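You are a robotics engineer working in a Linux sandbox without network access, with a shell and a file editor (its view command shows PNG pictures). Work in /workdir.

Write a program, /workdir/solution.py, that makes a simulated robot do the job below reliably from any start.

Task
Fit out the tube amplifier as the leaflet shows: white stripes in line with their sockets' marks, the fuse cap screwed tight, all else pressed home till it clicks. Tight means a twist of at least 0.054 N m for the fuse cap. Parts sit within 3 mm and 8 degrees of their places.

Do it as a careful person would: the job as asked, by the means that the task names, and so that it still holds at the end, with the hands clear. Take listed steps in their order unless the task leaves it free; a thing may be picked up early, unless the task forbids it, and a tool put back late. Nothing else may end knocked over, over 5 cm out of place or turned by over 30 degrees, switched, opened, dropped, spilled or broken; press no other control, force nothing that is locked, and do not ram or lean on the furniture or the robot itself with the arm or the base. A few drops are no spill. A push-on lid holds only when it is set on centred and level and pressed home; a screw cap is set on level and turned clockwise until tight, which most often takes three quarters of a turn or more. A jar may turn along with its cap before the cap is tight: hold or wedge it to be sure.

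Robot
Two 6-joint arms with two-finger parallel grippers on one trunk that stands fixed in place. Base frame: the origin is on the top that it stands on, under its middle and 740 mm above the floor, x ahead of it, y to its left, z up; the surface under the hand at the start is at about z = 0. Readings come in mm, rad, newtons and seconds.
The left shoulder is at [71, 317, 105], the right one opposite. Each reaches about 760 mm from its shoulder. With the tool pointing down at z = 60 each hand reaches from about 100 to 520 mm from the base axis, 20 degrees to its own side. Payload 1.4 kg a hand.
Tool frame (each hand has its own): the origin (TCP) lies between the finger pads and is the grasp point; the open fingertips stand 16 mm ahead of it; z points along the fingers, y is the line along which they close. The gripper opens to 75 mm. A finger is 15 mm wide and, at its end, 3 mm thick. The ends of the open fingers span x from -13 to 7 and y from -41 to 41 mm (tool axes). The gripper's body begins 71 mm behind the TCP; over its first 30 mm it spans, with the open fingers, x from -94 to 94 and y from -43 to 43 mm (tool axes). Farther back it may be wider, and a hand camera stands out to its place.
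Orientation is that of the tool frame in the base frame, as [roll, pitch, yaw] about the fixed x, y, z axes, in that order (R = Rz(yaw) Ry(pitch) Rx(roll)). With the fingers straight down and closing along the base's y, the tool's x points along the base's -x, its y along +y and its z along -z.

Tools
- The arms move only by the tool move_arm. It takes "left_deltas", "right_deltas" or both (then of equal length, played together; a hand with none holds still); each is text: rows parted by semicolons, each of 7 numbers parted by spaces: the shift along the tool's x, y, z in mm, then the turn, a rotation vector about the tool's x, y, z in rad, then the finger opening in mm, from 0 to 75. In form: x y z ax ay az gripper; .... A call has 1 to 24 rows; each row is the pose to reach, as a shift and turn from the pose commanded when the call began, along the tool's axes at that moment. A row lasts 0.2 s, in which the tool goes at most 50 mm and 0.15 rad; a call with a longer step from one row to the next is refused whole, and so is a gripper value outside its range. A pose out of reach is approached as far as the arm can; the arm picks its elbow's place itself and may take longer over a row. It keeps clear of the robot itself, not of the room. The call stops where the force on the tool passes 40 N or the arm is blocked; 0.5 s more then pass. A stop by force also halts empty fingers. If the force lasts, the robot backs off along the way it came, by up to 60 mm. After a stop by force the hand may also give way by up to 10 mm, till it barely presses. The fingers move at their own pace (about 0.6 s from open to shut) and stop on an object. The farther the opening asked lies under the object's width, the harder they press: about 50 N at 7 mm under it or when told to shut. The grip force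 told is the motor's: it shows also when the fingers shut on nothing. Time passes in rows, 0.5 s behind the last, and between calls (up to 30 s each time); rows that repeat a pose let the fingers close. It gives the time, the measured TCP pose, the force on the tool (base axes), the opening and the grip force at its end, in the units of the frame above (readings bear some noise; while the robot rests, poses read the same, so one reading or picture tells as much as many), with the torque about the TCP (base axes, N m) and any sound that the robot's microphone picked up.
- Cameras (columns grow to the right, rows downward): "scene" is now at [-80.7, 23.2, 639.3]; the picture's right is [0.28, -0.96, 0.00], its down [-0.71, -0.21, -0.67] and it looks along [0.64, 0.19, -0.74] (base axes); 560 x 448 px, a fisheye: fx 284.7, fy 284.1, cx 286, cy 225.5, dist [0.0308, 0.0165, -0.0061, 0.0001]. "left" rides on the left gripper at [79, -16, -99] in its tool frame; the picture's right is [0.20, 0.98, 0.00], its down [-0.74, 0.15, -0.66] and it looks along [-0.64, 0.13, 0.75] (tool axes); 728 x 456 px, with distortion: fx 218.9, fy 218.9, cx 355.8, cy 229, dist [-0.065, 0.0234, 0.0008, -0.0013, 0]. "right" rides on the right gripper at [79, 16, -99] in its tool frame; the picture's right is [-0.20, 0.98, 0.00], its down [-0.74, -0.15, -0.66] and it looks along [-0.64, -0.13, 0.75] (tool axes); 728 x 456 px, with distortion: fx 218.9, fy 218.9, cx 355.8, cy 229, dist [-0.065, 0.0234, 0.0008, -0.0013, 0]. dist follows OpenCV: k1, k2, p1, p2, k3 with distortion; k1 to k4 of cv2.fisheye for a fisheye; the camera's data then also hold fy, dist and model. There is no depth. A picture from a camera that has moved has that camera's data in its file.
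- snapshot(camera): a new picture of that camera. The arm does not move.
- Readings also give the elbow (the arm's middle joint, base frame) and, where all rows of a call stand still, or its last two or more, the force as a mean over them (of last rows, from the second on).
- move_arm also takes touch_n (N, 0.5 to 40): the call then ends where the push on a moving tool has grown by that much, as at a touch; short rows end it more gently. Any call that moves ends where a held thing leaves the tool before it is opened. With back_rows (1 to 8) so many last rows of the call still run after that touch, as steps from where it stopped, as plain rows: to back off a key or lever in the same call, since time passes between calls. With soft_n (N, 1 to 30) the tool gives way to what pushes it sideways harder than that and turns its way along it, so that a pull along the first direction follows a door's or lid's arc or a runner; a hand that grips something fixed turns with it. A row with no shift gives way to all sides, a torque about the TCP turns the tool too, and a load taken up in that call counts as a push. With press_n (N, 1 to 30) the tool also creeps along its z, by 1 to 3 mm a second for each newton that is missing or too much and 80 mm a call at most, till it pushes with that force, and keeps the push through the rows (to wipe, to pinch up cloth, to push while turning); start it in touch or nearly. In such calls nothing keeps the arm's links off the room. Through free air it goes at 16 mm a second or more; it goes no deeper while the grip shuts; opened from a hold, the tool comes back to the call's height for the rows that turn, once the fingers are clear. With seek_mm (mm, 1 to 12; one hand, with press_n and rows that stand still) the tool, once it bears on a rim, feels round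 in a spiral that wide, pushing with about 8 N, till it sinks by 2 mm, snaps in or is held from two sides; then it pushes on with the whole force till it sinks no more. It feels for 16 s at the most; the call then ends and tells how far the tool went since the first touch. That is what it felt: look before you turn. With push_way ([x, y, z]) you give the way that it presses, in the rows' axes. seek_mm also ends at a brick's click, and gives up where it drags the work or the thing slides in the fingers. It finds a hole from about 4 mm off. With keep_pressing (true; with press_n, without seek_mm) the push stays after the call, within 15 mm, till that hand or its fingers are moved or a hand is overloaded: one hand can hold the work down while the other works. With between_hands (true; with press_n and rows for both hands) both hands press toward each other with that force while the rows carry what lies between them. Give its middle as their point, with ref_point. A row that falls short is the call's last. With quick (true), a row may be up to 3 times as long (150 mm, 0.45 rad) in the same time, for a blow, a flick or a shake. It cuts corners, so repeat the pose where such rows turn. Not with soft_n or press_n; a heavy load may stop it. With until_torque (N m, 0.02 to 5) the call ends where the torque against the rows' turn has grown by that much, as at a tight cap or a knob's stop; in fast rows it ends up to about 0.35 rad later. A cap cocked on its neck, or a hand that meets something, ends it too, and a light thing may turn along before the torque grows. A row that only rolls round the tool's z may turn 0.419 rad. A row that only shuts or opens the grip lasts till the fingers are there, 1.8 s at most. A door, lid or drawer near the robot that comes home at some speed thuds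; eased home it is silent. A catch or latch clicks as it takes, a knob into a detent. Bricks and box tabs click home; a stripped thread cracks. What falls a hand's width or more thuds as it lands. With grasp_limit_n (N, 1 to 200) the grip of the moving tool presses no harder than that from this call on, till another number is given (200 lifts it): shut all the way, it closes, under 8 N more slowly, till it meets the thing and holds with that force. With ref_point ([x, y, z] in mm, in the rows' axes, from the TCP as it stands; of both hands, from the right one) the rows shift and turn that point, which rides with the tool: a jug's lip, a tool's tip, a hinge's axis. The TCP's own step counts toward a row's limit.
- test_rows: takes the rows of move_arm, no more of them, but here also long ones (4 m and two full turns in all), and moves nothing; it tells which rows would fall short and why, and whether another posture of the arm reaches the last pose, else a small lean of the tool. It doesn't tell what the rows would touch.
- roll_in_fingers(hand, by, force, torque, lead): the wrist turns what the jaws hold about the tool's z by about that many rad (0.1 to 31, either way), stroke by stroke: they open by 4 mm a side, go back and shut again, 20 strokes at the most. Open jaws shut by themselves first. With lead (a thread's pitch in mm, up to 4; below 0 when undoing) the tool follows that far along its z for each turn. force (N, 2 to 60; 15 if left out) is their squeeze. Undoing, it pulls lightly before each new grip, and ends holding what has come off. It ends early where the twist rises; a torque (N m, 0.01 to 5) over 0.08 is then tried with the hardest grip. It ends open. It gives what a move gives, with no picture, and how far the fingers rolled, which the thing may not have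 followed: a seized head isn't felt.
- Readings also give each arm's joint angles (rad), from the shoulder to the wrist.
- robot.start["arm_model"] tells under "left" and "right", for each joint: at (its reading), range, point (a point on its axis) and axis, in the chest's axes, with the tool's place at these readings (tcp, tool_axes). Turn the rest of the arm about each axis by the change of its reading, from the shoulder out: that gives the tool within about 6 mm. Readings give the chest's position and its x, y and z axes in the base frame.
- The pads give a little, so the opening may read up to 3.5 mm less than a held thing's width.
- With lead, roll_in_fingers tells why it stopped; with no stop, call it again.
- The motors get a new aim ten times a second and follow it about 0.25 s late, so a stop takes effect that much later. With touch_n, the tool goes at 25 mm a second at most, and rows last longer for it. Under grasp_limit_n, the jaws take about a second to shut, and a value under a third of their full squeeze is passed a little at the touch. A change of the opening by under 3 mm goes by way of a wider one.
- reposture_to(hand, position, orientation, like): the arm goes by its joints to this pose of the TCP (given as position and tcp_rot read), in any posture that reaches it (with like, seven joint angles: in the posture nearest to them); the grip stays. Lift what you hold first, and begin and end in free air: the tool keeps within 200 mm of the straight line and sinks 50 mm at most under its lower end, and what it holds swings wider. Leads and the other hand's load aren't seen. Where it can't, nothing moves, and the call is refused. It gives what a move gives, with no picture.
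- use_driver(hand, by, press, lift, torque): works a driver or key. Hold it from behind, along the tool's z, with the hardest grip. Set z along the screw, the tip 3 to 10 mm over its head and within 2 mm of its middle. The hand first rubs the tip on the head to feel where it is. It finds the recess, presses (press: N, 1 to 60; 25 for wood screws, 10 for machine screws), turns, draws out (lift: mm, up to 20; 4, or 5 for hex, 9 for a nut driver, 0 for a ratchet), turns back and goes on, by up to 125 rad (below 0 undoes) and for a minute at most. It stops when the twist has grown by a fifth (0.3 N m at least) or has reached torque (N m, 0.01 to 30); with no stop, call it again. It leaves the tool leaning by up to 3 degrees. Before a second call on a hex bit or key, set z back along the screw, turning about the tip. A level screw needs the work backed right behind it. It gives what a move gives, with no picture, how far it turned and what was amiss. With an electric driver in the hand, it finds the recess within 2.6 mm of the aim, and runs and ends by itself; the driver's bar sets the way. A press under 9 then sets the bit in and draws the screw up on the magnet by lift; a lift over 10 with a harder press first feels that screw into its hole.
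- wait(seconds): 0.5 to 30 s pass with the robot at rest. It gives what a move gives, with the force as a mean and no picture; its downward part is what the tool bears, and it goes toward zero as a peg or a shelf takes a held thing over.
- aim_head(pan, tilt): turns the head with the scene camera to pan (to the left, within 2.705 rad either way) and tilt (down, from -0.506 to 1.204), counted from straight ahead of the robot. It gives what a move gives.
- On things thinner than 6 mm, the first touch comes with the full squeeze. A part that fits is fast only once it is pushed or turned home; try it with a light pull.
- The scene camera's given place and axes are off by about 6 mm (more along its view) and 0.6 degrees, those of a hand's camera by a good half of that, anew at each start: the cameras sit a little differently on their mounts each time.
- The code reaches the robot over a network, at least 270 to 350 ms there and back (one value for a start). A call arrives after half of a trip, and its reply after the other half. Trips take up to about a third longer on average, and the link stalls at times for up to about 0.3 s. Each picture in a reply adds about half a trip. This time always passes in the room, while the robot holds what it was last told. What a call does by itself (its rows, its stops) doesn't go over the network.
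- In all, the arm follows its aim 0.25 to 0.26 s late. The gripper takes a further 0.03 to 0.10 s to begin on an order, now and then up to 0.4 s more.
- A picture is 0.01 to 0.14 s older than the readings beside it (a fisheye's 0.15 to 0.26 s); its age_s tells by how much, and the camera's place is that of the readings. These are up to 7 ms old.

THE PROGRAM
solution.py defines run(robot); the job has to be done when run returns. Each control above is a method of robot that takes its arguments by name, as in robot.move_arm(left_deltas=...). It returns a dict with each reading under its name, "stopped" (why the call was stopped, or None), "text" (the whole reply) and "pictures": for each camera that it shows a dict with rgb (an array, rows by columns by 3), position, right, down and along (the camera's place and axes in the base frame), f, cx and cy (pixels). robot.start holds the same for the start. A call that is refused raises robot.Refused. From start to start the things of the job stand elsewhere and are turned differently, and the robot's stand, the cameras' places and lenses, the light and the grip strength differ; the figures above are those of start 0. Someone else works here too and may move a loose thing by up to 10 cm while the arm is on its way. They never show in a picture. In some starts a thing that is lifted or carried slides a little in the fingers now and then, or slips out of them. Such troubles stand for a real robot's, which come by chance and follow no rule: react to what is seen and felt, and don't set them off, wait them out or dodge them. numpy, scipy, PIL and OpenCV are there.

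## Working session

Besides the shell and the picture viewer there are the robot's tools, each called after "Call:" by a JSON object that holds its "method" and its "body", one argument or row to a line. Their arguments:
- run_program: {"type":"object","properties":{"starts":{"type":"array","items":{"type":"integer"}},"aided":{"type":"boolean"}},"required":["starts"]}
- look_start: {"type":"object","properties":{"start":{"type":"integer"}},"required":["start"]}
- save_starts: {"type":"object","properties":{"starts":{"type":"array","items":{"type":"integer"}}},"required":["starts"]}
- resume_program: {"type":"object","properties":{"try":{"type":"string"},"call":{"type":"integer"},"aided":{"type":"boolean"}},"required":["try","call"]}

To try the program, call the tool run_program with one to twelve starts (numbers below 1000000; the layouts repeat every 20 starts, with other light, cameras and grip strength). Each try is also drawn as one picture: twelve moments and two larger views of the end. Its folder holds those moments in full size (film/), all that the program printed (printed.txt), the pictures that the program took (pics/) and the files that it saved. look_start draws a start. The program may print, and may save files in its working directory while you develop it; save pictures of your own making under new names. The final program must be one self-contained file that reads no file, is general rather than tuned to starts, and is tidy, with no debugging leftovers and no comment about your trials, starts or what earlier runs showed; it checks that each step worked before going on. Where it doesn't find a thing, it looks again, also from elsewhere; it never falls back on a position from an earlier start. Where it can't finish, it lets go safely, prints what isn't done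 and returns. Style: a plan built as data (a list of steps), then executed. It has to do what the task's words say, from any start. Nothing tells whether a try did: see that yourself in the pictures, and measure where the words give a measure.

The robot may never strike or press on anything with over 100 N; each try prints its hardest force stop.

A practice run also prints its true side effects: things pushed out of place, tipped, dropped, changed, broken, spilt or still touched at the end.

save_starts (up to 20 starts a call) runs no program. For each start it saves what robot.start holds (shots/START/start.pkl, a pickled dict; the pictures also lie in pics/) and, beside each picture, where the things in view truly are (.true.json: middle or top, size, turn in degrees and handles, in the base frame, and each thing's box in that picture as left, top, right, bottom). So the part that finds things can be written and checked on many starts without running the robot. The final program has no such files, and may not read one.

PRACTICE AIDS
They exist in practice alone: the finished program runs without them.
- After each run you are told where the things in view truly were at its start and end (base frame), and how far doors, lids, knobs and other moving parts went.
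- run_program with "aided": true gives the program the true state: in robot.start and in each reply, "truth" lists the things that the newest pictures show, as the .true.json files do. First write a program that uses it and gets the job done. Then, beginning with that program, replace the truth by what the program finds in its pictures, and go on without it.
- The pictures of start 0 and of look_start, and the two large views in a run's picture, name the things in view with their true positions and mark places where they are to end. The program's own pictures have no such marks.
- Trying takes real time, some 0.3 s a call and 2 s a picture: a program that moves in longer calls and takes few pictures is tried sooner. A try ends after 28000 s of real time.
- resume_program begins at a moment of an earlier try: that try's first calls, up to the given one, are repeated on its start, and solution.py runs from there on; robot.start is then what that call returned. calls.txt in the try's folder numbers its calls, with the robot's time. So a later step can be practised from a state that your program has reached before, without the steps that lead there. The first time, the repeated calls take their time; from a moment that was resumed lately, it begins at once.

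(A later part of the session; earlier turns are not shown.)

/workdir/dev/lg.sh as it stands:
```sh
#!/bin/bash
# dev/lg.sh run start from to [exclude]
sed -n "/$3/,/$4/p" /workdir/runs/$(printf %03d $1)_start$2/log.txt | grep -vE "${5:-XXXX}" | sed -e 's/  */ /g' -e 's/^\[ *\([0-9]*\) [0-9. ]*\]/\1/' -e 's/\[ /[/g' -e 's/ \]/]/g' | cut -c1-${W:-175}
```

Call:
{"method": "run_program", "body": {
  "starts": [100,101,102,103,104,105,106,107,108,109,110,111],
  "aided": true
}}

```text
start 100: the program ran to its end; ended at 1153 s after 546 calls; force stops 0; side effects: none; picture: runs/020_start100/film.png
truly, at the start (base frame, mm): amplifier chassis middle [326.0, 152.0, 54.0], turned -90.0 degrees; glass fuse middle [273.0, 583.0, 24.0], turned -93.0 degrees; pilot bulb middle [267.0, 463.0, 22.0], turned -93.0 degrees; fuse cap middle [270.0, 523.0, 20.0], turned -93.0 degrees; pilot dome middle [263.0, 403.0, 27.0], turned -93.0 degrees; round control knob middle [274.0, -190.0, 18.0], turned -98.0 degrees; round control knob middle [262.0, -269.0, 18.0], turned -98.0 degrees; small tube middle [342.0, 559.0, 38.0], turned -93.0 degrees; small tube middle [338.0, 489.0, 38.0], turned -93.0 degrees; small tube middle [334.0, 419.0, 38.0], turned -93.0 degrees; tube shield middle [412.0, 555.0, 38.0], turned -93.0 degrees; tube shield middle [408.0, 485.0, 38.0], turned -93.0 degrees; tube shield middle [404.0, 415.0, 38.0], turned -93.0 degrees; rectifier tube middle [365.0, -157.0, 54.0], turned -63.0 degrees; can capacitor middle [356.0, -217.0, 54.0], turned -148.0 degrees; output tube middle [348.0, -271.0, 64.0], turned -123.0 degrees
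truly, at the end (base frame, mm): amplifier chassis middle [326.0, 152.0, 54.0], turned -90.0 degrees; fuse cap middle [265.0, 262.0, 72.0], turned -68.0 degrees; pilot dome middle [265.0, 197.0, 65.0], turned -140.0 degrees; round control knob middle [265.0, 132.0, 59.0], turned -80.0 degrees; round control knob middle [264.0, 72.0, 59.0], turned -110.0 degrees; tube shield middle [316.0, 267.0, 76.0], turned -140.0 degrees; tube shield middle [316.0, 215.0, 76.0], turned -170.0 degrees; tube shield middle [316.0, 163.0, 76.0], turned -156.0 degrees; rectifier tube middle [379.0, 182.0, 91.0], turned -91.0 degrees; can capacitor middle [379.0, 122.0, 91.0], turned -90.0 degrees; output tube middle [322.0, 107.0, 101.0], turned -90.0 degrees; output tube middle [313.0, 44.0, 101.0], turned -90.0 degrees; amplifier parts board middle [368.0, 487.0, 10.0], turned -93.0 degrees; amplifier parts board middle [352.0, -241.0, 11.0], turned -98.0 degrees; toaster browning dial middle [130.0, 832.0, 38.0], turned to 100.0 degrees (shut 0.0, open 250.0); toaster cancel button middle [70.0, 835.0, 38.0], slid to -0.0 (shut 0.0, open 2.0)
truly, parts that move: toaster browning dial turns from 0 (shut) to 250 (open) degrees: 100 at the start, 100 to 100 on the way, 100 at the end; toaster cancel button slides from 0 (shut) to 2 (open) mm: -0 at the start, -0 to -0 on the way, -0 at the end
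The amplifier is fitted out.
ended at 546 1152.8

start 101: the program ran to its end; ended at 1083 s after 508 calls; force stops 0; side effects: none; picture: runs/020_start101/film.png
truly, at the start (base frame, mm): amplifier chassis middle [300.0, 167.0, 54.0], turned -96.0 degrees; glass fuse middle [238.0, 585.0, 24.0], turned -101.0 degrees; pilot bulb middle [215.0, 467.0, 22.0], turned -101.0 degrees; fuse cap middle [227.0, 526.0, 20.0], turned -101.0 degrees; pilot dome middle [204.0, 408.0, 27.0], turned -101.0 degrees; round control knob middle [212.0, -194.0, 18.0], turned -89.0 degrees; round control knob middle [214.0, -274.0, 18.0], turned -89.0 degrees; small tube middle [303.0, 552.0, 38.0], turned -101.0 degrees; small tube middle [290.0, 483.0, 38.0], turned -101.0 degrees; small tube middle [276.0, 415.0, 38.0], turned -101.0 degrees; tube shield middle [372.0, 539.0, 38.0], turned -101.0 degrees; tube shield middle [358.0, 470.0, 38.0], turned -101.0 degrees; tube shield middle [345.0, 401.0, 38.0], turned -101.0 degrees; rectifier tube middle [297.0, -148.0, 54.0], turned -54.0 degrees; can capacitor middle [298.0, -208.0, 54.0], turned -139.0 degrees; output tube middle [298.0, -263.0, 64.0], turned -114.0 degrees
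truly, at the end (base frame, mm): amplifier chassis middle [300.0, 167.0, 54.0], turned -96.0 degrees; fuse cap middle [252.0, 283.0, 72.0], turned -109.0 degrees; pilot dome middle [245.0, 218.0, 65.0], turned 173.0 degrees; round control knob middle [238.0, 154.0, 59.0], turned -47.0 degrees; round control knob middle [231.0, 94.0, 59.0], turned -106.0 degrees; tube shield middle [303.0, 282.0, 76.0], turned -147.0 degrees; tube shield middle [298.0, 231.0, 76.0], turned -144.0 degrees; tube shield middle [292.0, 179.0, 76.0], turned -157.0 degrees; rectifier tube middle [356.0, 191.0, 91.0], turned -96.0 degrees; can capacitor middle [352.0, 131.0, 92.0], turned -97.0 degrees; output tube middle [291.0, 123.0, 101.0], turned -96.0 degrees; output tube middle [276.0, 61.0, 101.0], turned -96.0 degrees; amplifier parts board middle [319.0, 478.0, 10.0], turned -101.0 degrees; amplifier parts board middle [298.0, -233.0, 11.0], turned -89.0 degrees; toaster browning dial middle [80.0, 832.0, 38.0], turned to 100.0 degrees (shut 0.0, open 250.0)
truly, parts that move: toaster browning dial turns from 0 (shut) to 250 (open) degrees: 100 at the start, 100 to 100 on the way, 100 at the end
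The amplifier is fitted out.
ended at 508 1082.5

start 102: the program ran to its end; ended at 1083 s after 508 calls; force stops 0; side effects: none; picture: runs/020_start102/film.png
truly, at the start (base frame, mm): amplifier chassis middle [315.0, 152.0, 54.0], turned -80.0 degrees; glass fuse middle [201.0, 570.0, 24.0], turned -89.0 degrees; pilot bulb middle [203.0, 450.0, 22.0], turned -89.0 degrees; fuse cap middle [202.0, 510.0, 20.0], turned -89.0 degrees; pilot dome middle [204.0, 390.0, 27.0], turned -89.0 degrees; round control knob middle [211.0, -193.0, 18.0], turned -89.0 degrees; round control knob middle [212.0, -273.0, 18.0], turned -89.0 degrees; small tube middle [272.0, 551.0, 38.0], turned -89.0 degrees; small tube middle [273.0, 481.0, 38.0], turned -89.0 degrees; small tube middle [274.0, 411.0, 38.0], turned -89.0 degrees; tube shield middle [342.0, 552.0, 38.0], turned -89.0 degrees; tube shield middle [343.0, 482.0, 38.0], turned -89.0 degrees; tube shield middle [344.0, 412.0, 38.0], turned -89.0 degrees; rectifier tube middle [295.0, -147.0, 54.0], turned -54.0 degrees; can capacitor middle [296.0, -207.0, 54.0], turned -139.0 degrees; output tube middle [297.0, -262.0, 64.0], turned -114.0 degrees
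truly, at the end (base frame, mm): amplifier chassis middle [315.0, 152.0, 54.0], turned -80.0 degrees; fuse cap middle [236.0, 250.0, 72.0], turned -80.0 degrees; pilot dome middle [247.0, 186.0, 65.0], turned -140.0 degrees; round control knob middle [258.0, 122.0, 59.0], turned -50.0 degrees; round control knob middle [269.0, 62.0, 59.0], turned -110.0 degrees; tube shield middle [285.0, 263.0, 76.0], turned -169.0 degrees; tube shield middle [294.0, 212.0, 76.0], turned -170.0 degrees; tube shield middle [303.0, 161.0, 76.0], turned -140.0 degrees; rectifier tube middle [362.0, 191.0, 91.0], turned -80.0 degrees; can capacitor middle [372.0, 131.0, 91.0], turned -81.0 degrees; output tube middle [319.0, 107.0, 101.0], turned -79.0 degrees; output tube middle [322.0, 43.0, 101.0], turned -80.0 degrees; amplifier parts board middle [303.0, 482.0, 10.0], turned -89.0 degrees; amplifier parts board middle [296.0, -232.0, 11.0], turned -89.0 degrees; toaster browning dial middle [80.0, 832.0, 38.0], turned to 100.0 degrees (shut 0.0, open 250.0)
truly, parts that move: toaster browning dial turns from 0 (shut) to 250 (open) degrees: 100 at the start, 100 to 100 on the way, 100 at the end
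The amplifier is fitted out.
ended at 508 1082.8

start 103: the program ran to its end; ended at 1071 s after 523 calls; force stops 0; side effects: none; picture: runs/020_start103/film.png
truly, at the start (base frame, mm): amplifier chassis middle [374.0, 175.0, 54.0], turned -77.0 degrees; glass fuse middle [269.0, 581.0, 24.0], turned -92.0 degrees; fuse cap middle [267.0, 521.0, 20.0], turned -92.0 degrees; pilot dome middle [263.0, 401.0, 27.0], turned -92.0 degrees; round control knob middle [269.0, -191.0, 18.0], turned -89.0 degrees; round control knob middle [270.0, -271.0, 18.0], turned -89.0 degrees; small tube middle [338.0, 559.0, 38.0], turned -92.0 degrees; small tube middle [336.0, 489.0, 38.0], turned -92.0 degrees; small tube middle [334.0, 419.0, 38.0], turned -92.0 degrees; tube shield middle [408.0, 557.0, 38.0], turned -92.0 degrees; tube shield middle [406.0, 487.0, 38.0], turned -92.0 degrees; tube shield middle [404.0, 417.0, 38.0], turned -92.0 degrees; rectifier tube middle [354.0, -145.0, 54.0], turned -54.0 degrees; can capacitor middle [354.0, -205.0, 54.0], turned -139.0 degrees; output tube middle [355.0, -260.0, 64.0], turned -114.0 degrees; output tube middle [355.0, -315.0, 64.0], turned -29.0 degrees
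truly, at the end (base frame, mm): amplifier chassis middle [374.0, 175.0, 54.0], turned -77.0 degrees; fuse cap middle [291.0, 269.0, 72.0], turned -66.0 degrees; pilot dome middle [305.0, 205.0, 65.0], turned -128.0 degrees; round control knob middle [319.0, 142.0, 59.0], turned -38.0 degrees; round control knob middle [332.0, 83.0, 59.0], turned -117.0 degrees; tube shield middle [339.0, 285.0, 76.0], turned -167.0 degrees; tube shield middle [351.0, 234.0, 76.0], turned -178.0 degrees; tube shield middle [362.0, 183.0, 76.0], turned -138.0 degrees; rectifier tube middle [419.0, 215.0, 91.0], turned -78.0 degrees; can capacitor middle [433.0, 157.0, 91.0], turned -79.0 degrees; output tube middle [380.0, 130.0, 101.0], turned -76.0 degrees; output tube middle [386.0, 67.0, 101.0], turned -78.0 degrees; amplifier parts board middle [366.0, 488.0, 10.0], turned -92.0 degrees; amplifier parts board middle [355.0, -230.0, 11.0], turned -89.0 degrees; toaster browning dial middle [130.0, 832.0, 38.0], turned to 100.0 degrees (shut 0.0, open 250.0)
truly, parts that move: toaster browning dial turns from 0 (shut) to 250 (open) degrees: 100 at the start, 100 to 100 on the way, 100 at the end
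The amplifier is fitted out.
ended at 523 1070.7

start 104: the program ran to its end; ended at 1094 s after 521 calls; force stops 0; side effects: none; picture: runs/020_start104/film.png
truly, at the start (base frame, mm): amplifier chassis middle [374.0, 175.0, 54.0], turned -106.0 degrees; glass fuse middle [257.0, 583.0, 24.0], turned -87.0 degrees; pilot bulb middle [263.0, 463.0, 22.0], turned -87.0 degrees; fuse cap middle [260.0, 523.0, 20.0], turned -87.0 degrees; pilot dome middle [266.0, 403.0, 27.0], turned -87.0 degrees; round control knob middle [268.0, -178.0, 18.0], turned -95.0 degrees; round control knob middle [261.0, -257.0, 18.0], turned -95.0 degrees; small tube middle [328.0, 566.0, 38.0], turned -87.0 degrees; small tube middle [331.0, 496.0, 38.0], turned -87.0 degrees; small tube middle [335.0, 426.0, 38.0], turned -87.0 degrees; tube shield middle [398.0, 570.0, 38.0], turned -87.0 degrees; tube shield middle [401.0, 500.0, 38.0], turned -87.0 degrees; tube shield middle [405.0, 430.0, 38.0], turned -87.0 degrees; rectifier tube middle [357.0, -141.0, 54.0], turned -60.0 degrees; can capacitor middle [352.0, -201.0, 54.0], turned -145.0 degrees; output tube middle [346.0, -255.0, 64.0], turned -120.0 degrees
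truly, at the end (base frame, mm): amplifier chassis middle [374.0, 175.0, 54.0], turned -106.0 degrees; fuse cap middle [346.0, 298.0, 72.0], turned -59.0 degrees; pilot dome middle [328.0, 236.0, 65.0], turned -126.0 degrees; round control knob middle [310.0, 173.0, 59.0], turned -36.0 degrees; round control knob middle [294.0, 115.0, 59.0], turned -106.0 degrees; tube shield middle [397.0, 289.0, 76.0], turned -144.0 degrees; tube shield middle [382.0, 239.0, 76.0], turned -86.0 degrees; tube shield middle [368.0, 189.0, 76.0], turned -127.0 degrees; rectifier tube middle [434.0, 190.0, 91.0], turned -107.0 degrees; can capacitor middle [418.0, 132.0, 91.0], turned -107.0 degrees; output tube middle [358.0, 133.0, 101.0], turned -106.0 degrees; output tube middle [333.0, 75.0, 101.0], turned -107.0 degrees; amplifier parts board middle [361.0, 498.0, 10.0], turned -87.0 degrees; amplifier parts board middle [349.0, -226.0, 11.0], turned -95.0 degrees; toaster browning dial middle [130.0, 832.0, 38.0], turned to 100.0 degrees (shut 0.0, open 250.0)
truly, parts that move: toaster browning dial turns from 0 (shut) to 250 (open) degrees: 100 at the start, 100 to 100 on the way, 100 at the end
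The amplifier is fitted out.
ended at 521 1093.6

start 105: the program ran to its end; ended at 1053 s after 503 calls; force stops 0; side effects: none; picture: runs/020_start105/film.png
truly, at the start (base frame, mm): amplifier chassis middle [361.0, 188.0, 54.0], turned -91.0 degrees; glass fuse middle [252.0, 577.0, 24.0], turned -86.0 degrees; pilot bulb middle [260.0, 457.0, 22.0], turned -86.0 degrees; fuse cap middle [256.0, 517.0, 20.0], turned -86.0 degrees; pilot dome middle [265.0, 397.0, 27.0], turned -86.0 degrees; round control knob middle [258.0, -189.0, 18.0], turned -93.0 degrees; round control knob middle [255.0, -269.0, 18.0], turned -93.0 degrees; small tube middle [323.0, 562.0, 38.0], turned -86.0 degrees; small tube middle [328.0, 492.0, 38.0], turned -86.0 degrees; small tube middle [333.0, 422.0, 38.0], turned -86.0 degrees; tube shield middle [393.0, 567.0, 38.0], turned -86.0 degrees; tube shield middle [398.0, 497.0, 38.0], turned -86.0 degrees; tube shield middle [403.0, 427.0, 38.0], turned -86.0 degrees; rectifier tube middle [345.0, -148.0, 54.0], turned -58.0 degrees; can capacitor middle [342.0, -208.0, 54.0], turned -143.0 degrees; output tube middle [340.0, -263.0, 64.0], turned -118.0 degrees
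truly, at the end (base frame, mm): amplifier chassis middle [361.0, 188.0, 54.0], turned -91.0 degrees; fuse cap middle [302.0, 299.0, 72.0], turned -63.0 degrees; pilot dome middle [301.0, 234.0, 65.0], turned -131.0 degrees; round control knob middle [300.0, 169.0, 59.0], turned -42.0 degrees; round control knob middle [298.0, 109.0, 59.0], turned -111.0 degrees; tube shield middle [353.0, 303.0, 76.0], turned -131.0 degrees; tube shield middle [352.0, 251.0, 76.0], turned -71.0 degrees; tube shield middle [351.0, 199.0, 76.0], turned -132.0 degrees; rectifier tube middle [415.0, 217.0, 91.0], turned -91.0 degrees; can capacitor middle [414.0, 156.0, 91.0], turned -91.0 degrees; output tube middle [356.0, 143.0, 101.0], turned -90.0 degrees; output tube middle [347.0, 80.0, 101.0], turned -92.0 degrees; amplifier parts board middle [358.0, 494.0, 10.0], turned -86.0 degrees; amplifier parts board middle [341.0, -233.0, 11.0], turned -93.0 degrees; toaster browning dial middle [130.0, 832.0, 38.0], turned to 100.0 degrees (shut 0.0, open 250.0)
truly, parts that move: toaster browning dial turns from 0 (shut) to 250 (open) degrees: 100 at the start, 100 to 100 on the way, 100 at the end
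The amplifier is fitted out.
ended at 503 1052.5

start 106: the program ran to its end; ended at 1188 s after 566 calls; force stops 0; side effects: none; picture: runs/020_start106/film.png
truly, at the start (base frame, mm): amplifier chassis middle [353.0, 154.0, 54.0], turned -96.0 degrees; glass fuse middle [260.0, 530.0, 24.0], turned -90.0 degrees; pilot bulb middle [260.0, 410.0, 22.0], turned -90.0 degrees; fuse cap middle [260.0, 470.0, 20.0], turned -90.0 degrees; pilot dome middle [260.0, 350.0, 27.0], turned -90.0 degrees; round control knob middle [260.0, -258.0, 18.0], turned -94.0 degrees; round control knob middle [254.0, -337.0, 18.0], turned -94.0 degrees; small tube middle [330.0, 510.0, 38.0], turned -90.0 degrees; small tube middle [330.0, 440.0, 38.0], turned -90.0 degrees; small tube middle [330.0, 370.0, 38.0], turned -90.0 degrees; tube shield middle [400.0, 510.0, 38.0], turned -90.0 degrees; tube shield middle [400.0, 440.0, 38.0], turned -90.0 degrees; tube shield middle [400.0, 370.0, 38.0], turned -90.0 degrees; rectifier tube middle [348.0, -219.0, 54.0], turned -59.0 degrees; can capacitor middle [344.0, -279.0, 54.0], turned -144.0 degrees; output tube middle [339.0, -334.0, 64.0], turned -119.0 degrees
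truly, at the end (base frame, mm): amplifier chassis middle [353.0, 154.0, 54.0], turned -96.0 degrees; fuse cap middle [303.0, 270.0, 72.0], turned -71.0 degrees; pilot dome middle [297.0, 205.0, 65.0], turned -126.0 degrees; round control knob middle [290.0, 140.0, 59.0], turned -16.0 degrees; round control knob middle [284.0, 81.0, 59.0], turned 54.0 degrees; tube shield middle [355.0, 270.0, 76.0], turned -125.0 degrees; tube shield middle [349.0, 218.0, 76.0], turned -176.0 degrees; tube shield middle [344.0, 166.0, 76.0], turned -135.0 degrees; rectifier tube middle [409.0, 179.0, 91.0], turned -98.0 degrees; can capacitor middle [403.0, 119.0, 91.0], turned -96.0 degrees; output tube middle [345.0, 110.0, 101.0], turned -94.0 degrees; output tube middle [330.0, 48.0, 101.0], turned -96.0 degrees; amplifier parts board middle [360.0, 440.0, 10.0], turned -90.0 degrees; amplifier parts board middle [342.0, -304.0, 11.0], turned -94.0 degrees; toaster cancel button middle [70.0, 785.0, 38.0], slid to -0.0 (shut 0.0, open 2.0)
truly, parts that move: toaster cancel button slides from 0 (shut) to 2 (open) mm: -0 at the start, -0 to -0 on the way, -0 at the end
knob 1: right hand out of reach, approached as far as the arm can
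rectifier: a place is out of the left hand's reach
The amplifier is fitted out.
ended at 566 1187.5

start 107: the program ran to its end; ended at 991 s after 484 calls; force stops 0; side effects: none; picture: runs/020_start107/film.png
truly, at the start (base frame, mm): amplifier chassis middle [331.0, 179.0, 54.0], turned -86.0 degrees; glass fuse middle [250.0, 583.0, 24.0], turned -89.0 degrees; fuse cap middle [251.0, 523.0, 20.0], turned -89.0 degrees; pilot dome middle [252.0, 403.0, 27.0], turned -89.0 degrees; round control knob middle [253.0, -204.0, 18.0], turned -94.0 degrees; round control knob middle [248.0, -284.0, 18.0], turned -94.0 degrees; small tube middle [320.0, 564.0, 38.0], turned -89.0 degrees; small tube middle [321.0, 494.0, 38.0], turned -89.0 degrees; small tube middle [322.0, 424.0, 38.0], turned -89.0 degrees; tube shield middle [390.0, 564.0, 38.0], turned -89.0 degrees; tube shield middle [391.0, 494.0, 38.0], turned -89.0 degrees; tube shield middle [392.0, 424.0, 38.0], turned -89.0 degrees; rectifier tube middle [341.0, -165.0, 54.0], turned -59.0 degrees; can capacitor middle [337.0, -225.0, 54.0], turned -144.0 degrees; output tube middle [333.0, -280.0, 64.0], turned -119.0 degrees; output tube middle [329.0, -334.0, 64.0], turned -34.0 degrees
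truly, at the end (base frame, mm): amplifier chassis middle [331.0, 179.0, 54.0], turned -86.0 degrees; fuse cap middle [264.0, 285.0, 72.0], turned -69.0 degrees; pilot dome middle [268.0, 220.0, 65.0], turned -137.0 degrees; round control knob middle [272.0, 155.0, 59.0], turned -68.0 degrees; round control knob middle [275.0, 95.0, 59.0], turned -106.0 degrees; tube shield middle [314.0, 293.0, 76.0], turned -125.0 degrees; tube shield middle [317.0, 241.0, 76.0], turned -177.0 degrees; tube shield middle [321.0, 189.0, 76.0], turned -136.0 degrees; rectifier tube middle [382.0, 212.0, 91.0], turned -87.0 degrees; can capacitor middle [387.0, 152.0, 91.0], turned -87.0 degrees; output tube middle [330.0, 134.0, 101.0], turned -85.0 degrees; output tube middle [326.0, 70.0, 101.0], turned -87.0 degrees; amplifier parts board middle [351.0, 494.0, 10.0], turned -89.0 degrees; amplifier parts board middle [335.0, -250.0, 11.0], turned -94.0 degrees; toaster browning dial middle [130.0, 832.0, 38.0], turned to 100.0 degrees (shut 0.0, open 250.0)
truly, parts that move: toaster browning dial turns from 0 (shut) to 250 (open) degrees: 100 at the start, 100 to 100 on the way, 100 at the end
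The amplifier is fitted out.
ended at 484 990.4

start 108: the program ran to its end; ended at 1061 s after 504 calls; force stops 0; side effects: none; picture: runs/020_start108/film.png
truly, at the start (base frame, mm): amplifier chassis middle [309.0, 158.0, 54.0], turned -92.0 degrees; glass fuse middle [217.0, 584.0, 24.0], turned -93.0 degrees; pilot bulb middle [211.0, 464.0, 22.0], turned -93.0 degrees; fuse cap middle [214.0, 524.0, 20.0], turned -93.0 degrees; pilot dome middle [208.0, 404.0, 27.0], turned -93.0 degrees; round control knob middle [213.0, -171.0, 18.0], turned -96.0 degrees; round control knob middle [205.0, -251.0, 18.0], turned -96.0 degrees; small tube middle [286.0, 560.0, 38.0], turned -93.0 degrees; small tube middle [282.0, 490.0, 38.0], turned -93.0 degrees; small tube middle [279.0, 421.0, 38.0], turned -93.0 degrees; tube shield middle [356.0, 557.0, 38.0], turned -93.0 degrees; tube shield middle [352.0, 487.0, 38.0], turned -93.0 degrees; tube shield middle [349.0, 417.0, 38.0], turned -93.0 degrees; rectifier tube middle [302.0, -135.0, 54.0], turned -61.0 degrees; can capacitor middle [296.0, -194.0, 54.0], turned -146.0 degrees; output tube middle [291.0, -249.0, 64.0], turned -121.0 degrees
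truly, at the end (base frame, mm): amplifier chassis middle [309.0, 159.0, 54.0], turned -92.0 degrees; fuse cap middle [252.0, 270.0, 72.0], turned -68.0 degrees; pilot dome middle [250.0, 205.0, 65.0], turned -152.0 degrees; round control knob middle [247.0, 141.0, 59.0], turned -63.0 degrees; round control knob middle [245.0, 81.0, 59.0], turned -101.0 degrees; tube shield middle [303.0, 274.0, 76.0], turned -138.0 degrees; tube shield middle [301.0, 222.0, 76.0], turned 169.0 degrees; tube shield middle [299.0, 170.0, 76.0], turned -162.0 degrees; rectifier tube middle [363.0, 187.0, 91.0], turned -92.0 degrees; can capacitor middle [362.0, 127.0, 91.0], turned -93.0 degrees; output tube middle [304.0, 114.0, 101.0], turned -90.0 degrees; output tube middle [293.0, 51.0, 101.0], turned -93.0 degrees; amplifier parts board middle [312.0, 489.0, 10.0], turned -93.0 degrees; amplifier parts board middle [294.0, -219.0, 11.0], turned -96.0 degrees; toaster browning dial middle [80.0, 832.0, 38.0], turned to 100.0 degrees (shut 0.0, open 250.0)
truly, parts that move: toaster browning dial turns from 0 (shut) to 250 (open) degrees: 100 at the start, 100 to 100 on the way, 100 at the end
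The amplifier is fitted out.
ended at 504 1060.8

start 109: the program ran to its end; ended at 1030 s after 495 calls; force stops 0; side effects: none; picture: runs/020_start109/film.png
truly, at the start (base frame, mm): amplifier chassis middle [309.0, 174.0, 54.0], turned -107.0 degrees; glass fuse middle [208.0, 575.0, 24.0], turned -90.0 degrees; pilot bulb middle [209.0, 455.0, 22.0], turned -90.0 degrees; fuse cap middle [209.0, 515.0, 20.0], turned -90.0 degrees; pilot dome middle [210.0, 395.0, 27.0], turned -90.0 degrees; round control knob middle [226.0, -178.0, 18.0], turned -96.0 degrees; round control knob middle [217.0, -258.0, 18.0], turned -96.0 degrees; small tube middle [278.0, 556.0, 38.0], turned -90.0 degrees; small tube middle [279.0, 486.0, 38.0], turned -90.0 degrees; small tube middle [280.0, 416.0, 38.0], turned -90.0 degrees; tube shield middle [348.0, 557.0, 38.0], turned -90.0 degrees; tube shield middle [349.0, 487.0, 38.0], turned -90.0 degrees; tube shield middle [350.0, 417.0, 38.0], turned -90.0 degrees; rectifier tube middle [315.0, -142.0, 54.0], turned -61.0 degrees; can capacitor middle [309.0, -202.0, 54.0], turned -146.0 degrees; output tube middle [303.0, -257.0, 64.0], turned -121.0 degrees
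truly, at the end (base frame, mm): amplifier chassis middle [309.0, 174.0, 54.0], turned -107.0 degrees; fuse cap middle [283.0, 297.0, 72.0], turned -59.0 degrees; pilot dome middle [264.0, 235.0, 65.0], turned -117.0 degrees; round control knob middle [245.0, 172.0, 59.0], turned -37.0 degrees; round control knob middle [227.0, 115.0, 59.0], turned -97.0 degrees; tube shield middle [333.0, 286.0, 76.0], turned -147.0 degrees; tube shield middle [318.0, 237.0, 76.0], turned -87.0 degrees; tube shield middle [303.0, 187.0, 76.0], turned -138.0 degrees; rectifier tube middle [368.0, 187.0, 91.0], turned -108.0 degrees; can capacitor middle [351.0, 129.0, 91.0], turned -108.0 degrees; output tube middle [292.0, 132.0, 101.0], turned -109.0 degrees; output tube middle [265.0, 74.0, 101.0], turned -108.0 degrees; amplifier parts board middle [309.0, 486.0, 10.0], turned -90.0 degrees; amplifier parts board middle [306.0, -227.0, 11.0], turned -96.0 degrees; toaster browning dial middle [80.0, 832.0, 38.0], turned to 100.0 degrees (shut 0.0, open 250.0)
truly, parts that move: toaster browning dial turns from 0 (shut) to 250 (open) degrees: 100 at the start, 100 to 100 on the way, 100 at the end
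The amplifier is fitted out.
ended at 495 1030.3

start 110: the program ran to its end; ended at 1051 s after 502 calls; force stops 0; side effects: none; picture: runs/020_start110/film.png
truly, at the start (base frame, mm): amplifier chassis middle [275.0, 168.0, 54.0], turned -105.0 degrees; glass fuse middle [210.0, 580.0, 24.0], turned -90.0 degrees; pilot bulb middle [210.0, 460.0, 22.0], turned -90.0 degrees; fuse cap middle [210.0, 520.0, 20.0], turned -90.0 degrees; pilot dome middle [210.0, 400.0, 27.0], turned -90.0 degrees; round control knob middle [214.0, -216.0, 18.0], turned -89.0 degrees; round control knob middle [215.0, -296.0, 18.0], turned -89.0 degrees; small tube middle [280.0, 560.0, 38.0], turned -90.0 degrees; small tube middle [280.0, 490.0, 38.0], turned -90.0 degrees; small tube middle [280.0, 420.0, 38.0], turned -90.0 degrees; tube shield middle [350.0, 560.0, 38.0], turned -90.0 degrees; tube shield middle [350.0, 490.0, 38.0], turned -90.0 degrees; tube shield middle [350.0, 420.0, 38.0], turned -90.0 degrees; rectifier tube middle [299.0, -170.0, 54.0], turned -54.0 degrees; can capacitor middle [299.0, -230.0, 54.0], turned -139.0 degrees; output tube middle [300.0, -285.0, 64.0], turned -114.0 degrees
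truly, at the end (base frame, mm): amplifier chassis middle [275.0, 168.0, 54.0], turned -105.0 degrees; fuse cap middle [246.0, 290.0, 72.0], turned -71.0 degrees; pilot dome middle [228.0, 227.0, 65.0], turned -136.0 degrees; round control knob middle [211.0, 165.0, 59.0], turned -56.0 degrees; round control knob middle [195.0, 107.0, 59.0], turned -95.0 degrees; tube shield middle [296.0, 281.0, 76.0], turned -146.0 degrees; tube shield middle [282.0, 231.0, 76.0], turned -135.0 degrees; tube shield middle [268.0, 181.0, 76.0], turned -126.0 degrees; rectifier tube middle [334.0, 183.0, 91.0], turned -105.0 degrees; can capacitor middle [321.0, 124.0, 91.0], turned -106.0 degrees; output tube middle [259.0, 125.0, 101.0], turned -105.0 degrees; output tube middle [235.0, 67.0, 101.0], turned -104.0 degrees; amplifier parts board middle [310.0, 490.0, 10.0], turned -90.0 degrees; amplifier parts board middle [300.0, -254.0, 11.0], turned -89.0 degrees; toaster browning dial middle [80.0, 832.0, 38.0], turned to 100.0 degrees (shut 0.0, open 250.0)
truly, parts that move: toaster browning dial turns from 0 (shut) to 250 (open) degrees: 100 at the start, 100 to 100 on the way, 100 at the end
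The amplifier is fitted out.
ended at 502 1051.0

start 111: the program ran to its end; ended at 1010 s after 494 calls; force stops 0; side effects: none; picture: runs/020_start111/film.png
truly, at the start (base frame, mm): amplifier chassis middle [289.0, 183.0, 54.0], turned -95.0 degrees; glass fuse middle [208.0, 568.0, 24.0], turned -87.0 degrees; pilot bulb middle [214.0, 449.0, 22.0], turned -87.0 degrees; fuse cap middle [211.0, 509.0, 20.0], turned -87.0 degrees; pilot dome middle [217.0, 389.0, 27.0], turned -87.0 degrees; round control knob middle [219.0, -185.0, 18.0], turned -85.0 degrees; round control knob middle [226.0, -264.0, 18.0], turned -85.0 degrees; small tube middle [279.0, 552.0, 38.0], turned -87.0 degrees; small tube middle [283.0, 482.0, 38.0], turned -87.0 degrees; small tube middle [286.0, 412.0, 38.0], turned -87.0 degrees; tube shield middle [349.0, 555.0, 38.0], turned -87.0 degrees; tube shield middle [352.0, 485.0, 38.0], turned -87.0 degrees; tube shield middle [356.0, 415.0, 38.0], turned -87.0 degrees; rectifier tube middle [299.0, -132.0, 54.0], turned -50.0 degrees; can capacitor middle [305.0, -192.0, 54.0], turned -135.0 degrees; output tube middle [310.0, -246.0, 64.0], turned -110.0 degrees
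truly, at the end (base frame, mm): amplifier chassis middle [289.0, 183.0, 54.0], turned -95.0 degrees; fuse cap middle [237.0, 297.0, 72.0], turned -63.0 degrees; pilot dome middle [232.0, 233.0, 65.0], turned -135.0 degrees; round control knob middle [227.0, 168.0, 59.0], turned -45.0 degrees; round control knob middle [222.0, 108.0, 59.0], turned -105.0 degrees; tube shield middle [288.0, 298.0, 76.0], turned -134.0 degrees; tube shield middle [284.0, 246.0, 76.0], turned 175.0 degrees; tube shield middle [280.0, 195.0, 76.0], turned -155.0 degrees; rectifier tube middle [344.0, 209.0, 91.0], turned -95.0 degrees; can capacitor middle [341.0, 149.0, 91.0], turned -95.0 degrees; output tube middle [281.0, 138.0, 101.0], turned -93.0 degrees; output tube middle [268.0, 76.0, 101.0], turned -95.0 degrees; amplifier parts board middle [312.0, 483.0, 10.0], turned -87.0 degrees; amplifier parts board middle [307.0, -217.0, 11.0], turned -85.0 degrees; toaster browning dial middle [80.0, 832.0, 38.0], turned to 100.0 degrees (shut 0.0, open 250.0)
truly, parts that move: toaster browning dial turns from 0 (shut) to 250 (open) degrees: 100 at the start, 100 to 100 on the way, 100 at the end
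The amplifier is fitted out.
ended at 494 1009.7
```

```bash
cd /workdir && export OMP_NUM_THREADS=1 && python3 dev/stats.py 20 trouble | cut -c1-190 | head -50; python3 dev/stats.py 20 sink | cut -c1-200; python3 dev/stats.py 20 hold | cut -c1-190 | head -30
```

```text
20_100 [ 413  850.5]       slides 0.40/145 0.41/138 0.37/137 0.26/145 0.28/155 0.27/151 0.52/157 SLID
20_100 [ 546 1152.8] END cpu 35
20_101 [ 508 1082.5] END cpu 31
20_102 [ 508 1082.8] END cpu 30
20_103 [ 523 1070.7] END cpu 32
20_104 [ 521 1093.6] END cpu 31
20_105 [ 503 1052.5] END cpu 46
20_106 [ 193  377.0]    <move_arm> None | right hand out of reach, approached as far as the arm can: row 9 (row 9: the arm would meet the robot's body; short by 8.0 mm and 0.035 rad)
20_106 [ 193  377.0]    TROUBLE in play : right hand out of reach, approached as far as the arm can
20_106 [ 193  377.0]    TROUBLE in travel : right hand out of reach, approached as far as the arm can
20_106 [ 193  377.0]    TROUBLE in take : right hand out of reach, approached as far as the arm can
20_106 [ 193  377.0] RECOVER knob 1 right hand out of reach, approached as far as the arm can False
20_106 [ 337  685.0]       slides 0.65/184 0.73/183 0.42/195 0.41/196 0.36/206 0.36/206 0.63/184 SLID
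20_106 [ 426  869.3]    TROUBLE in take : a place is out of the left hand's reach
20_106 [ 426  869.3] RECOVER rectifier a place is out of the left hand's reach False
20_106 [ 566 1187.5] END cpu 35
20_107 [ 359  704.7]       slides 0.67/182 0.64/182 0.39/194 0.39/195 0.36/197 0.33/213 0.75/181 SLID
20_107 [ 484  990.4] END cpu 31
20_108 [ 177  350.6]    FIND knob 1 False [ 0. 40.  8.]
20_108 [ 180  356.2]    FIND knob 1 True [-31.29 -18.3    8.  ]
20_108 [ 504 1060.8] END cpu 37
20_109 [ 495 1030.3] END cpu 33
20_110 [ 502 1051.0] END cpu 38
20_111 [ 494 1009.7] END cpu 34
bulb + + + + + + + + + + + +
fuse + + + + + + + + + + + +
dome + + + + + + + + + + + +
knob + + + + + + + + + + + + + + + + + + + + + + + +
small tube + + + + + + + + + + + + + + + + + + + + + + + + + + + + + + + + + + + +
shield + 20_100 + + + + + + + 20_102 + + 20_103 20_103 + + + 20_104 + + + + + + + + + + + + 20_108 + 20_108 + + + + + + + + + +
rectifier + + + + + + + + + + + +
output tube + + + + + + + + + + + + + 20_106 + + + + + + + + + + +
20_100 shield 3  [ 407  836.3 | truth tube shield minus mine [-0.6   0.47 -2.73] tilt 1/1.0 yaw -50/-50
20_111 small tube 3  [ 288  565.7 | truth small tube minus mine [-2.8  -0.37  0.17] tilt 0/0.5 yaw -49/-49
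bulb 26 mean [-0.56 -0.08 -0.17  0.2   0.38] sd [0.61 0.45 0.33 0.53 0.88] max [1.57 1.09 0.74 0.9  2.  ]
fuse 28 mean [-0.68  0.   -0.16 -0.07 -0.32] sd [0.81 0.43 0.34 0.38 0.76] max [1.93 0.84 0.89 0.8  2.  ]
dome 38 mean [-0.62 -0.05 -0.48  0.12 -0.26] sd [0.54 0.51 0.4  0.43 0.5 ] max [1.65 1.14 1.35 0.8  1.  ]
fuse cap 41 mean [-0.31  0.25  0.21 -0.05  0.1 ] sd [0.76 0.54 0.45 0.59 0.58] max [1.88 1.73 1.01 1.6  1.  ]
knob 67 mean [-1.13 -0.11  0.07  0.19 -0.13] sd [0.47 0.69 0.46 0.55 0.67] max [2.11 1.91 1.15 1.9  2.  ]
small tube 87 mean [-0.55 -0.16  0.06 -0.01 -0.09] sd [0.64 0.45 0.44 0.44 0.95] max [2.8  1.04 1.26 0.9  5.  ]
shield 164 mean [-0.38 -0.31 -0.41  0.04 -0.28] sd [0.69 0.65 0.45 0.68 1.4 ] max [2.18 2.17 2.73 2.   6.  ]
rectifier 31 mean [-0.26 -0.94 -0.38  0.14 -0.81] sd [0.49 0.54 0.37 0.37 0.53] max [1.19 2.02 0.98 0.9  2.  ]
capacitor 36 mean [-0.03  0.01  0.33 -0.33  0.  ] sd [0.46 0.47 0.32 0.45 0.47] max [0.87 1.06 0.82 1.1  1.  ]
output tube 77 mean [-0.88  0.12  0.01  0.15  0.29] sd [0.49 0.46 0.41 0.75 1.29] max [1.98 1.37 0.88 2.6  5.  ]
```

```bash
cd /workdir && W=150 dev/lg.sh 20 106 "TAKE knob 1" "TAKE knob 2" "slides|fit_part|rows" | head -50; echo; W=150 dev/lg.sh 20 106 "TAKE rectifier" "TAKE capacitor" "slides|fit_part|rows" | head -50
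```

```text
190 TAKE knob 1
190 travel left [213. 458. 190.] heading 46 lean 10
192 travel right [249. -254. 56.] heading 6 lean 20
193 <move_arm> None | right hand out of reach, approached as far as the arm can: row 9 (row 9: the arm would meet the robot's body; short by 8.0 mm an
193 TROUBLE in play : right hand out of reach, approached as far as the arm can
193 TROUBLE in travel : right hand out of reach, approached as far as the arm can
193 TROUBLE in take : right hand out of reach, approached as far as the arm can
193 RECOVER knob 1 right hand out of reach, approached as far as the arm can False
194 TAKE knob 1
194 travel right [249. -249. 56.] heading -14 lean 20
196 sight right right tray fresh support 0.69 n 775 [0.29 0.09 -2.07 -0.39 -0.44 0.14]
197 approach miss [-2.09 1.86 -0.03] sag [-10.52 0.09 0.38 -6.04 -8.17 -16.]
198 sight right right tray support 0.68 n 605 [-0.03 0.8 0.09 -0.03 -0.11 -0.21]
201 approach miss [-0.02 0.42 -0.34] sag [-12.44 -3.33 -3.42 1.4 -6.5 -16.]
202 shut: width 25.9 force 23.3
203 sight right right tray support 0.66 n 617 [-0.14 -0.02 0.05 0.01 -0.01 0.1]
204 INSERT knob 1 
204 travel right [293. 142. 98.] heading 64 lean 20
206 sight right chassis fresh support 0.73 n 770 [3.47 0.7 2.43 0.16 0.46 -0.06]
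206 hold step [0.05 -0.07 -0.11 -0.03 -0.53 -0.] foot [-0.63 -0.87 23.48] | truth round control knob minus mine [-0.51 0.3 0.37] tilt 1/0.4 yaw 80/79
209 approach miss [2.14 3.47 1.71] sag [-0.88 -16. 16. -16. -3.44 -5.19]
210 sight right chassis support 0.75 n 711 [0.12 2.69 0.31 -0.1 0.17 -0.28]
210 hold step [-0.01 0.03 -0.04 0.11 0.39 -0.] foot [-0.73 4.71 17.66] | truth round control knob minus mine [-1. -0.25 0.19] tilt 0/0.1 yaw 81/80
213 approach miss [1.02 2.15 0.42] sag [0.8 -16. 16. -10.41 -3.22 -3.99]
214 sight right chassis support 0.74 n 722 [-0.17 -0.39 -0.11 0.11 -0.09 0.11]
214 hold step [-0. -0.01 0.07 -0.08 -0.22 0.] foot [1.26 2.37 16.98] | truth round control knob minus mine [-0.74 0.44 -0.13] tilt 1/0.7 yaw 80/80
217 approach miss [0.87 3.1 1.69] sag [-0.73 -16. 16. -11.58 -5.14 -6.33]
218 sight right chassis support 0.75 n 733 [-0.12 -0.49 -0.19 -0.08 0.1 -0.01]
218 hold step [-0.09 0.07 0.03 0.11 0.57 -0.] foot [1.11 3.15 18.28] | truth round control knob minus mine [-0.7 0.53 -0.43] tilt 1/0.2 yaw 80/80
223 <move_arm> None | heard: snap
223 SINK knob 1 True
226 LEAVE knob 1
227 sight right chassis support 0.76 n 828 [0.11 0.26 0.05 0.04 -0.13 -0.04]
227 TAKE knob 2

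417 TAKE rectifier
417 travel left [314. -193. 120.] heading -29 lean 40
420 sight left right tray fresh support 0.65 n 894 [12.28 -4.46 -2.93 -0.05 0.04 1.2]
421 approach miss [-1.71 1.28 0.] sag [-0.06 0.54 -3.76 -3.11 2.77 1.96]
422 sight left right tray support 0.60 n 822 [0.79 -1.56 -0.71 0.03 -0.21 -0.05]
424 approach miss [0.22 -0.62 0.24] sag [-0.58 3.83 -6.22 0.65 5.56 1.26]
425 shut: width 27.8 force 28.1
426 sight left right tray support 0.60 n 854 [-0.07 -0. -0.35 0. 0.15 -0.13]
426 TROUBLE in take : a place is out of the left hand's reach
426 RECOVER rectifier a place is out of the left hand's reach False
428 TAKE rectifier
428 INSERT rectifier 
428 travel left [412. 186. 141.] heading -65 lean 40
430 sight left chassis fresh support 0.67 n 944 [-0.38 -1.75 0.46 0.15 0.43 0.01]
430 stripe 0.4 seen from -53
430 hold step [-0.19 0.27 -0.03 -0.44 -0.42 0.37] foot [-3.15 -1.08 24.28] | truth rectifier tube minus mine [-0.85 -0.38 0.22] tilt 1/0.4 yaw -1/0
432 approach miss [-0.01 -0.38 -1.11] sag [0.26 -3.21 -0.3 -3.96 -0.46 -0.06]
433 sight left chassis support 0.66 n 882 [0.65 1.04 -1.03 -0.16 -0.05 -0.09]
433 stripe 0.5 seen from -54
433 hold step [0.07 -0.01 0. 0.03 -0.01 0.47] foot [0.17 1.09 13.36] | truth rectifier tube minus mine [-0.27 -0.28 0.14] tilt 0/0.2 yaw -1/1
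436 approach miss [0.77 0.51 0.43] sag [1.03 -5.61 -1.52 -2.93 -3.47 6.69]
437 sight left chassis support 0.65 n 878 [-0.29 -0.14 0.25 0.04 0.04 0.01]
437 stripe -0.3 seen from -54
437 hold step [-0.04 -0.02 -0.03 0.06 0.06 -0.26] foot [0.98 0.19 14.5] | truth rectifier tube minus mine [-0.7 -0.3 0.] tilt 0/0.2 yaw -2/-0
440 approach miss [0.58 -1.23 0.52] sag [-2.18 -4.15 0.36 -2.61 -1.74 -1.38]
441 sight left chassis support 0.66 n 873 [0.41 0.29 -0.34 0.03 -0.08 -0.04]
441 stripe -0.2 seen from -54
441 hold step [-0.02 0.01 -0.02 -0.06 -0.03 -0.18] foot [0.55 -0.91 14.61] | truth rectifier tube minus mine [-0.32 -0.54 -0.11] tilt 0/0.4 yaw -1/0
446 <move_arm> None | heard: snap
446 SINK rectifier True
449 LEAVE rectifier
450 sight left chassis support 0.67 n 1052 [-1.14 -1.33 0.76 0.21 0.09 0.14]
450 TAKE capacitor
```

```bash
cd /workdir && W=200 dev/lg.sh 20 100 "INSERT shield 3" "LEAVE shield 3" "fit_part|sight|approach" | sed 's/truth tube shield minus mine/T/' | head -40; echo; W=200 dev/lg.sh 20 103 "INSERT shield 2" "LEAVE shield 2" "fit_part|sight|approach|slides" | sed 's/truth tube shield minus mine/T/'| head -50
```

```text
405 INSERT shield 3 
405 travel left [324. 265. 166.] heading -11 lean 40
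407 slides 0.66/183 0.62/186 0.52/189 0.32/203 0.31/208 0.33/212 0.66/183 
407 hold step [-0.14 -1.05 2.65 -1.05 0.58 -0.] foot [-1.88 1.17 75.63] | T [-0.6 0.47 -2.73] tilt 1/1.0 yaw -50/-50
409 slides 0.75/184 0.73/184 0.49/193 0.40/201 0.42/210 0.43/212 0.77/184 
409 hold step [-0.07 -0.03 -1.37 0.63 -0.57 0.01] foot [-0.94 -0.11 60.32] | T [0.56 0.9 -1.42] tilt 2/1.2 yaw -50/-50
413 slides 0.40/145 0.41/138 0.37/137 0.26/145 0.28/155 0.27/151 0.52/157 SLID
413 hold step [0.74 0.73 -0.09 0.47 -0.39 -0.01] foot [1.03 -1.58 15.38] | T [-0.79 0.38 -0.48] tilt 0/0.5 yaw -50/-50
415 slides 0.58/159 0.46/150 0.45/146 0.39/149 0.33/162 0.34/161 0.58/168 
415 hold step [-0.38 -0.36 -0.17 -0.4 0.44 0.] foot [-0.36 0.5 18.09] | T [0.02 0.16 -1.19] tilt 1/0.7 yaw -50/-50
416 rows 5 foot [-0.52 -0.27 12.26 0.05 0.35 -50.24] F [-0.7, 0.9, 2.2] Tz -0.01 w 28.8
417 rows 5 foot [-0.44 -0.51 7.06 0.03 0.35 -50.12] F [0.6, 0.6, 0.7] Tz -0.03 w 28.7
418 rows 5 foot [-0.82 -0.93 2.54 0.02 0.41 -50.24] F [-0.1, 1.3, 0.2] Tz 0.0 w 28.7
419 rows 5 foot [-0. -0.52 1.52 0.11 0.13 -50.24] F [0.2, 0.6, 3.1] Tz -0.01 w 28.7
420 <move_arm> None | heard: snap
420 rows 14 foot [-1.07 -0.02 0.51 0.25 0.17 -50.35] F [-2.6, 1.3, 6.9] Tz -0.01 w 28.7
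420 SINK shield 3 True
423 LEAVE shield 3

331 INSERT shield 2 
331 travel left [344. 238. 168.] heading -57 lean 15
333 hold step [0.31 -0.13 0.95 -0.65 0.65 0.] foot [0.41 0.31 72.43] | T [-0.8 -0.01 -0.52] tilt 1/1.5 yaw -100/-100
336 hold step [0.33 0.21 -0.33 0.73 -1.06 0.] foot [-0.64 -2.26 59.84] | T [-0.6 -0.45 0.07] tilt 1/1.2 yaw -101/-100
338 hold step [-0.19 -0.28 0.19 -0.79 0.79 -0.] foot [0.44 0.47 59.41] | T [0.11 -0.79 -0.51] tilt 0/0.9 yaw -101/-100
342 hold step [-0.52 -0.2 0.1 -0.12 0.42 0.] foot [-0.42 1.02 17.6] | T [0.21 -1.15 -0.7] tilt 1/0.6 yaw -101/-100
345 hold step [-0.06 -0.02 0.01 -0.03 0.11 0.] foot [-0.2 0.12 17.72] | T [-0.17 -1.46 -0.82] tilt 1/0.1 yaw -101/-100
346 rows 5 foot [0.38 -0.32 14.84 -0.34 -0.15 -99.88] F [0.9, -0.4, 4.4] Tz 0.02 w 28.1
347 rows 5 foot [0.19 -0.66 14.85 -0.42 -0.2 -100.01] F [1.5, -0.2, 3.0] Tz 0.03 w 28.1
348 rows 14 foot [0.26 -0.49 14.62 -0.16 -0.2 -99.83] F [0.6, 0.1, 6.1] Tz 0.01 w 28.1
349 rows 14 foot [0.16 -0.2 14.03 -0.22 0.02 -99.81] F [0.1, -0.8, 8.6] Tz 0.0 w 28.1
349 SINK shield 2 False
352 hold step [-0.54 -0.42 0.01 -0.3 0.41 0.] foot [-0.4 0.29 18.53] | T [-0.12 -1.57 -0.63] tilt 1/0.4 yaw -100/-100
354 hold step [-0.27 -0.24 -0.02 -0.17 0.24 0.] foot [-0.5 0.09 18.81] | T [0.16 -1.39 -0.91] tilt 2/0.2 yaw -101/-100
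355 rows 5 foot [-0.22 -1.06 14.84 -0.3 -0.34 -100.43] F [0.3, -0.2, 4.4] Tz 0.0 w 28.1
356 rows 5 foot [-0.08 -0.89 14.84 -0.31 -0.34 -100.43] F [-1.0, -1.6, 4.1] Tz 0.03 w 28.1
357 rows 14 foot [-0.21 -1.1 14.46 -0.5 0.02 -100.06] F [0.6, 0.2, 7.3] Tz 0.0 w 28.1
358 rows 14 foot [-0.19 -1.08 14.06 -0.59 -0.23 -100.] F [0.6, -0.6, 9.8] Tz 0.03 w 28.1
358 SINK shield 2 False
361 hold step [0.63 0.58 -0.06 0.77 -0.91 0.] foot [0.59 -1.72 19.01] | T [0.2 -0.71 -0.09] tilt 2/1.6 yaw -101/-100
363 hold step [0.1 0.15 0.09 0.3 -0.26 -0.] foot [0.33 -0.2 17.14] | T [0.31 -1.71 -0.24] tilt 0/0.5 yaw -101/-100
364 rows 5 foot [-0.62 -0.58 10.68 -0.46 0.09 -100.2] F [0.1, 0.6, 0.8] Tz -0.04 w 28.1
365 rows 5 foot [-0.43 -0.28 6.97 -0.4 0.07 -100.19] F [0.9, -0.3, 0.0] Tz -0.01 w 28.1
366 rows 5 foot [-0.56 -0.35 3.67 -0.4 0.07 -100.19] F [1.0, 0.1, 0.6] Tz 0.03 w 28.1
367 <move_arm> None | heard: snap
367 rows 5 foot [-1.06 0.18 0.89 -0.43 0.36 -100.11] F [0.4, 0.5, -0.7] Tz 0.02 w 28.1
367 SINK shield 2 True
370 LEAVE shield 2
```

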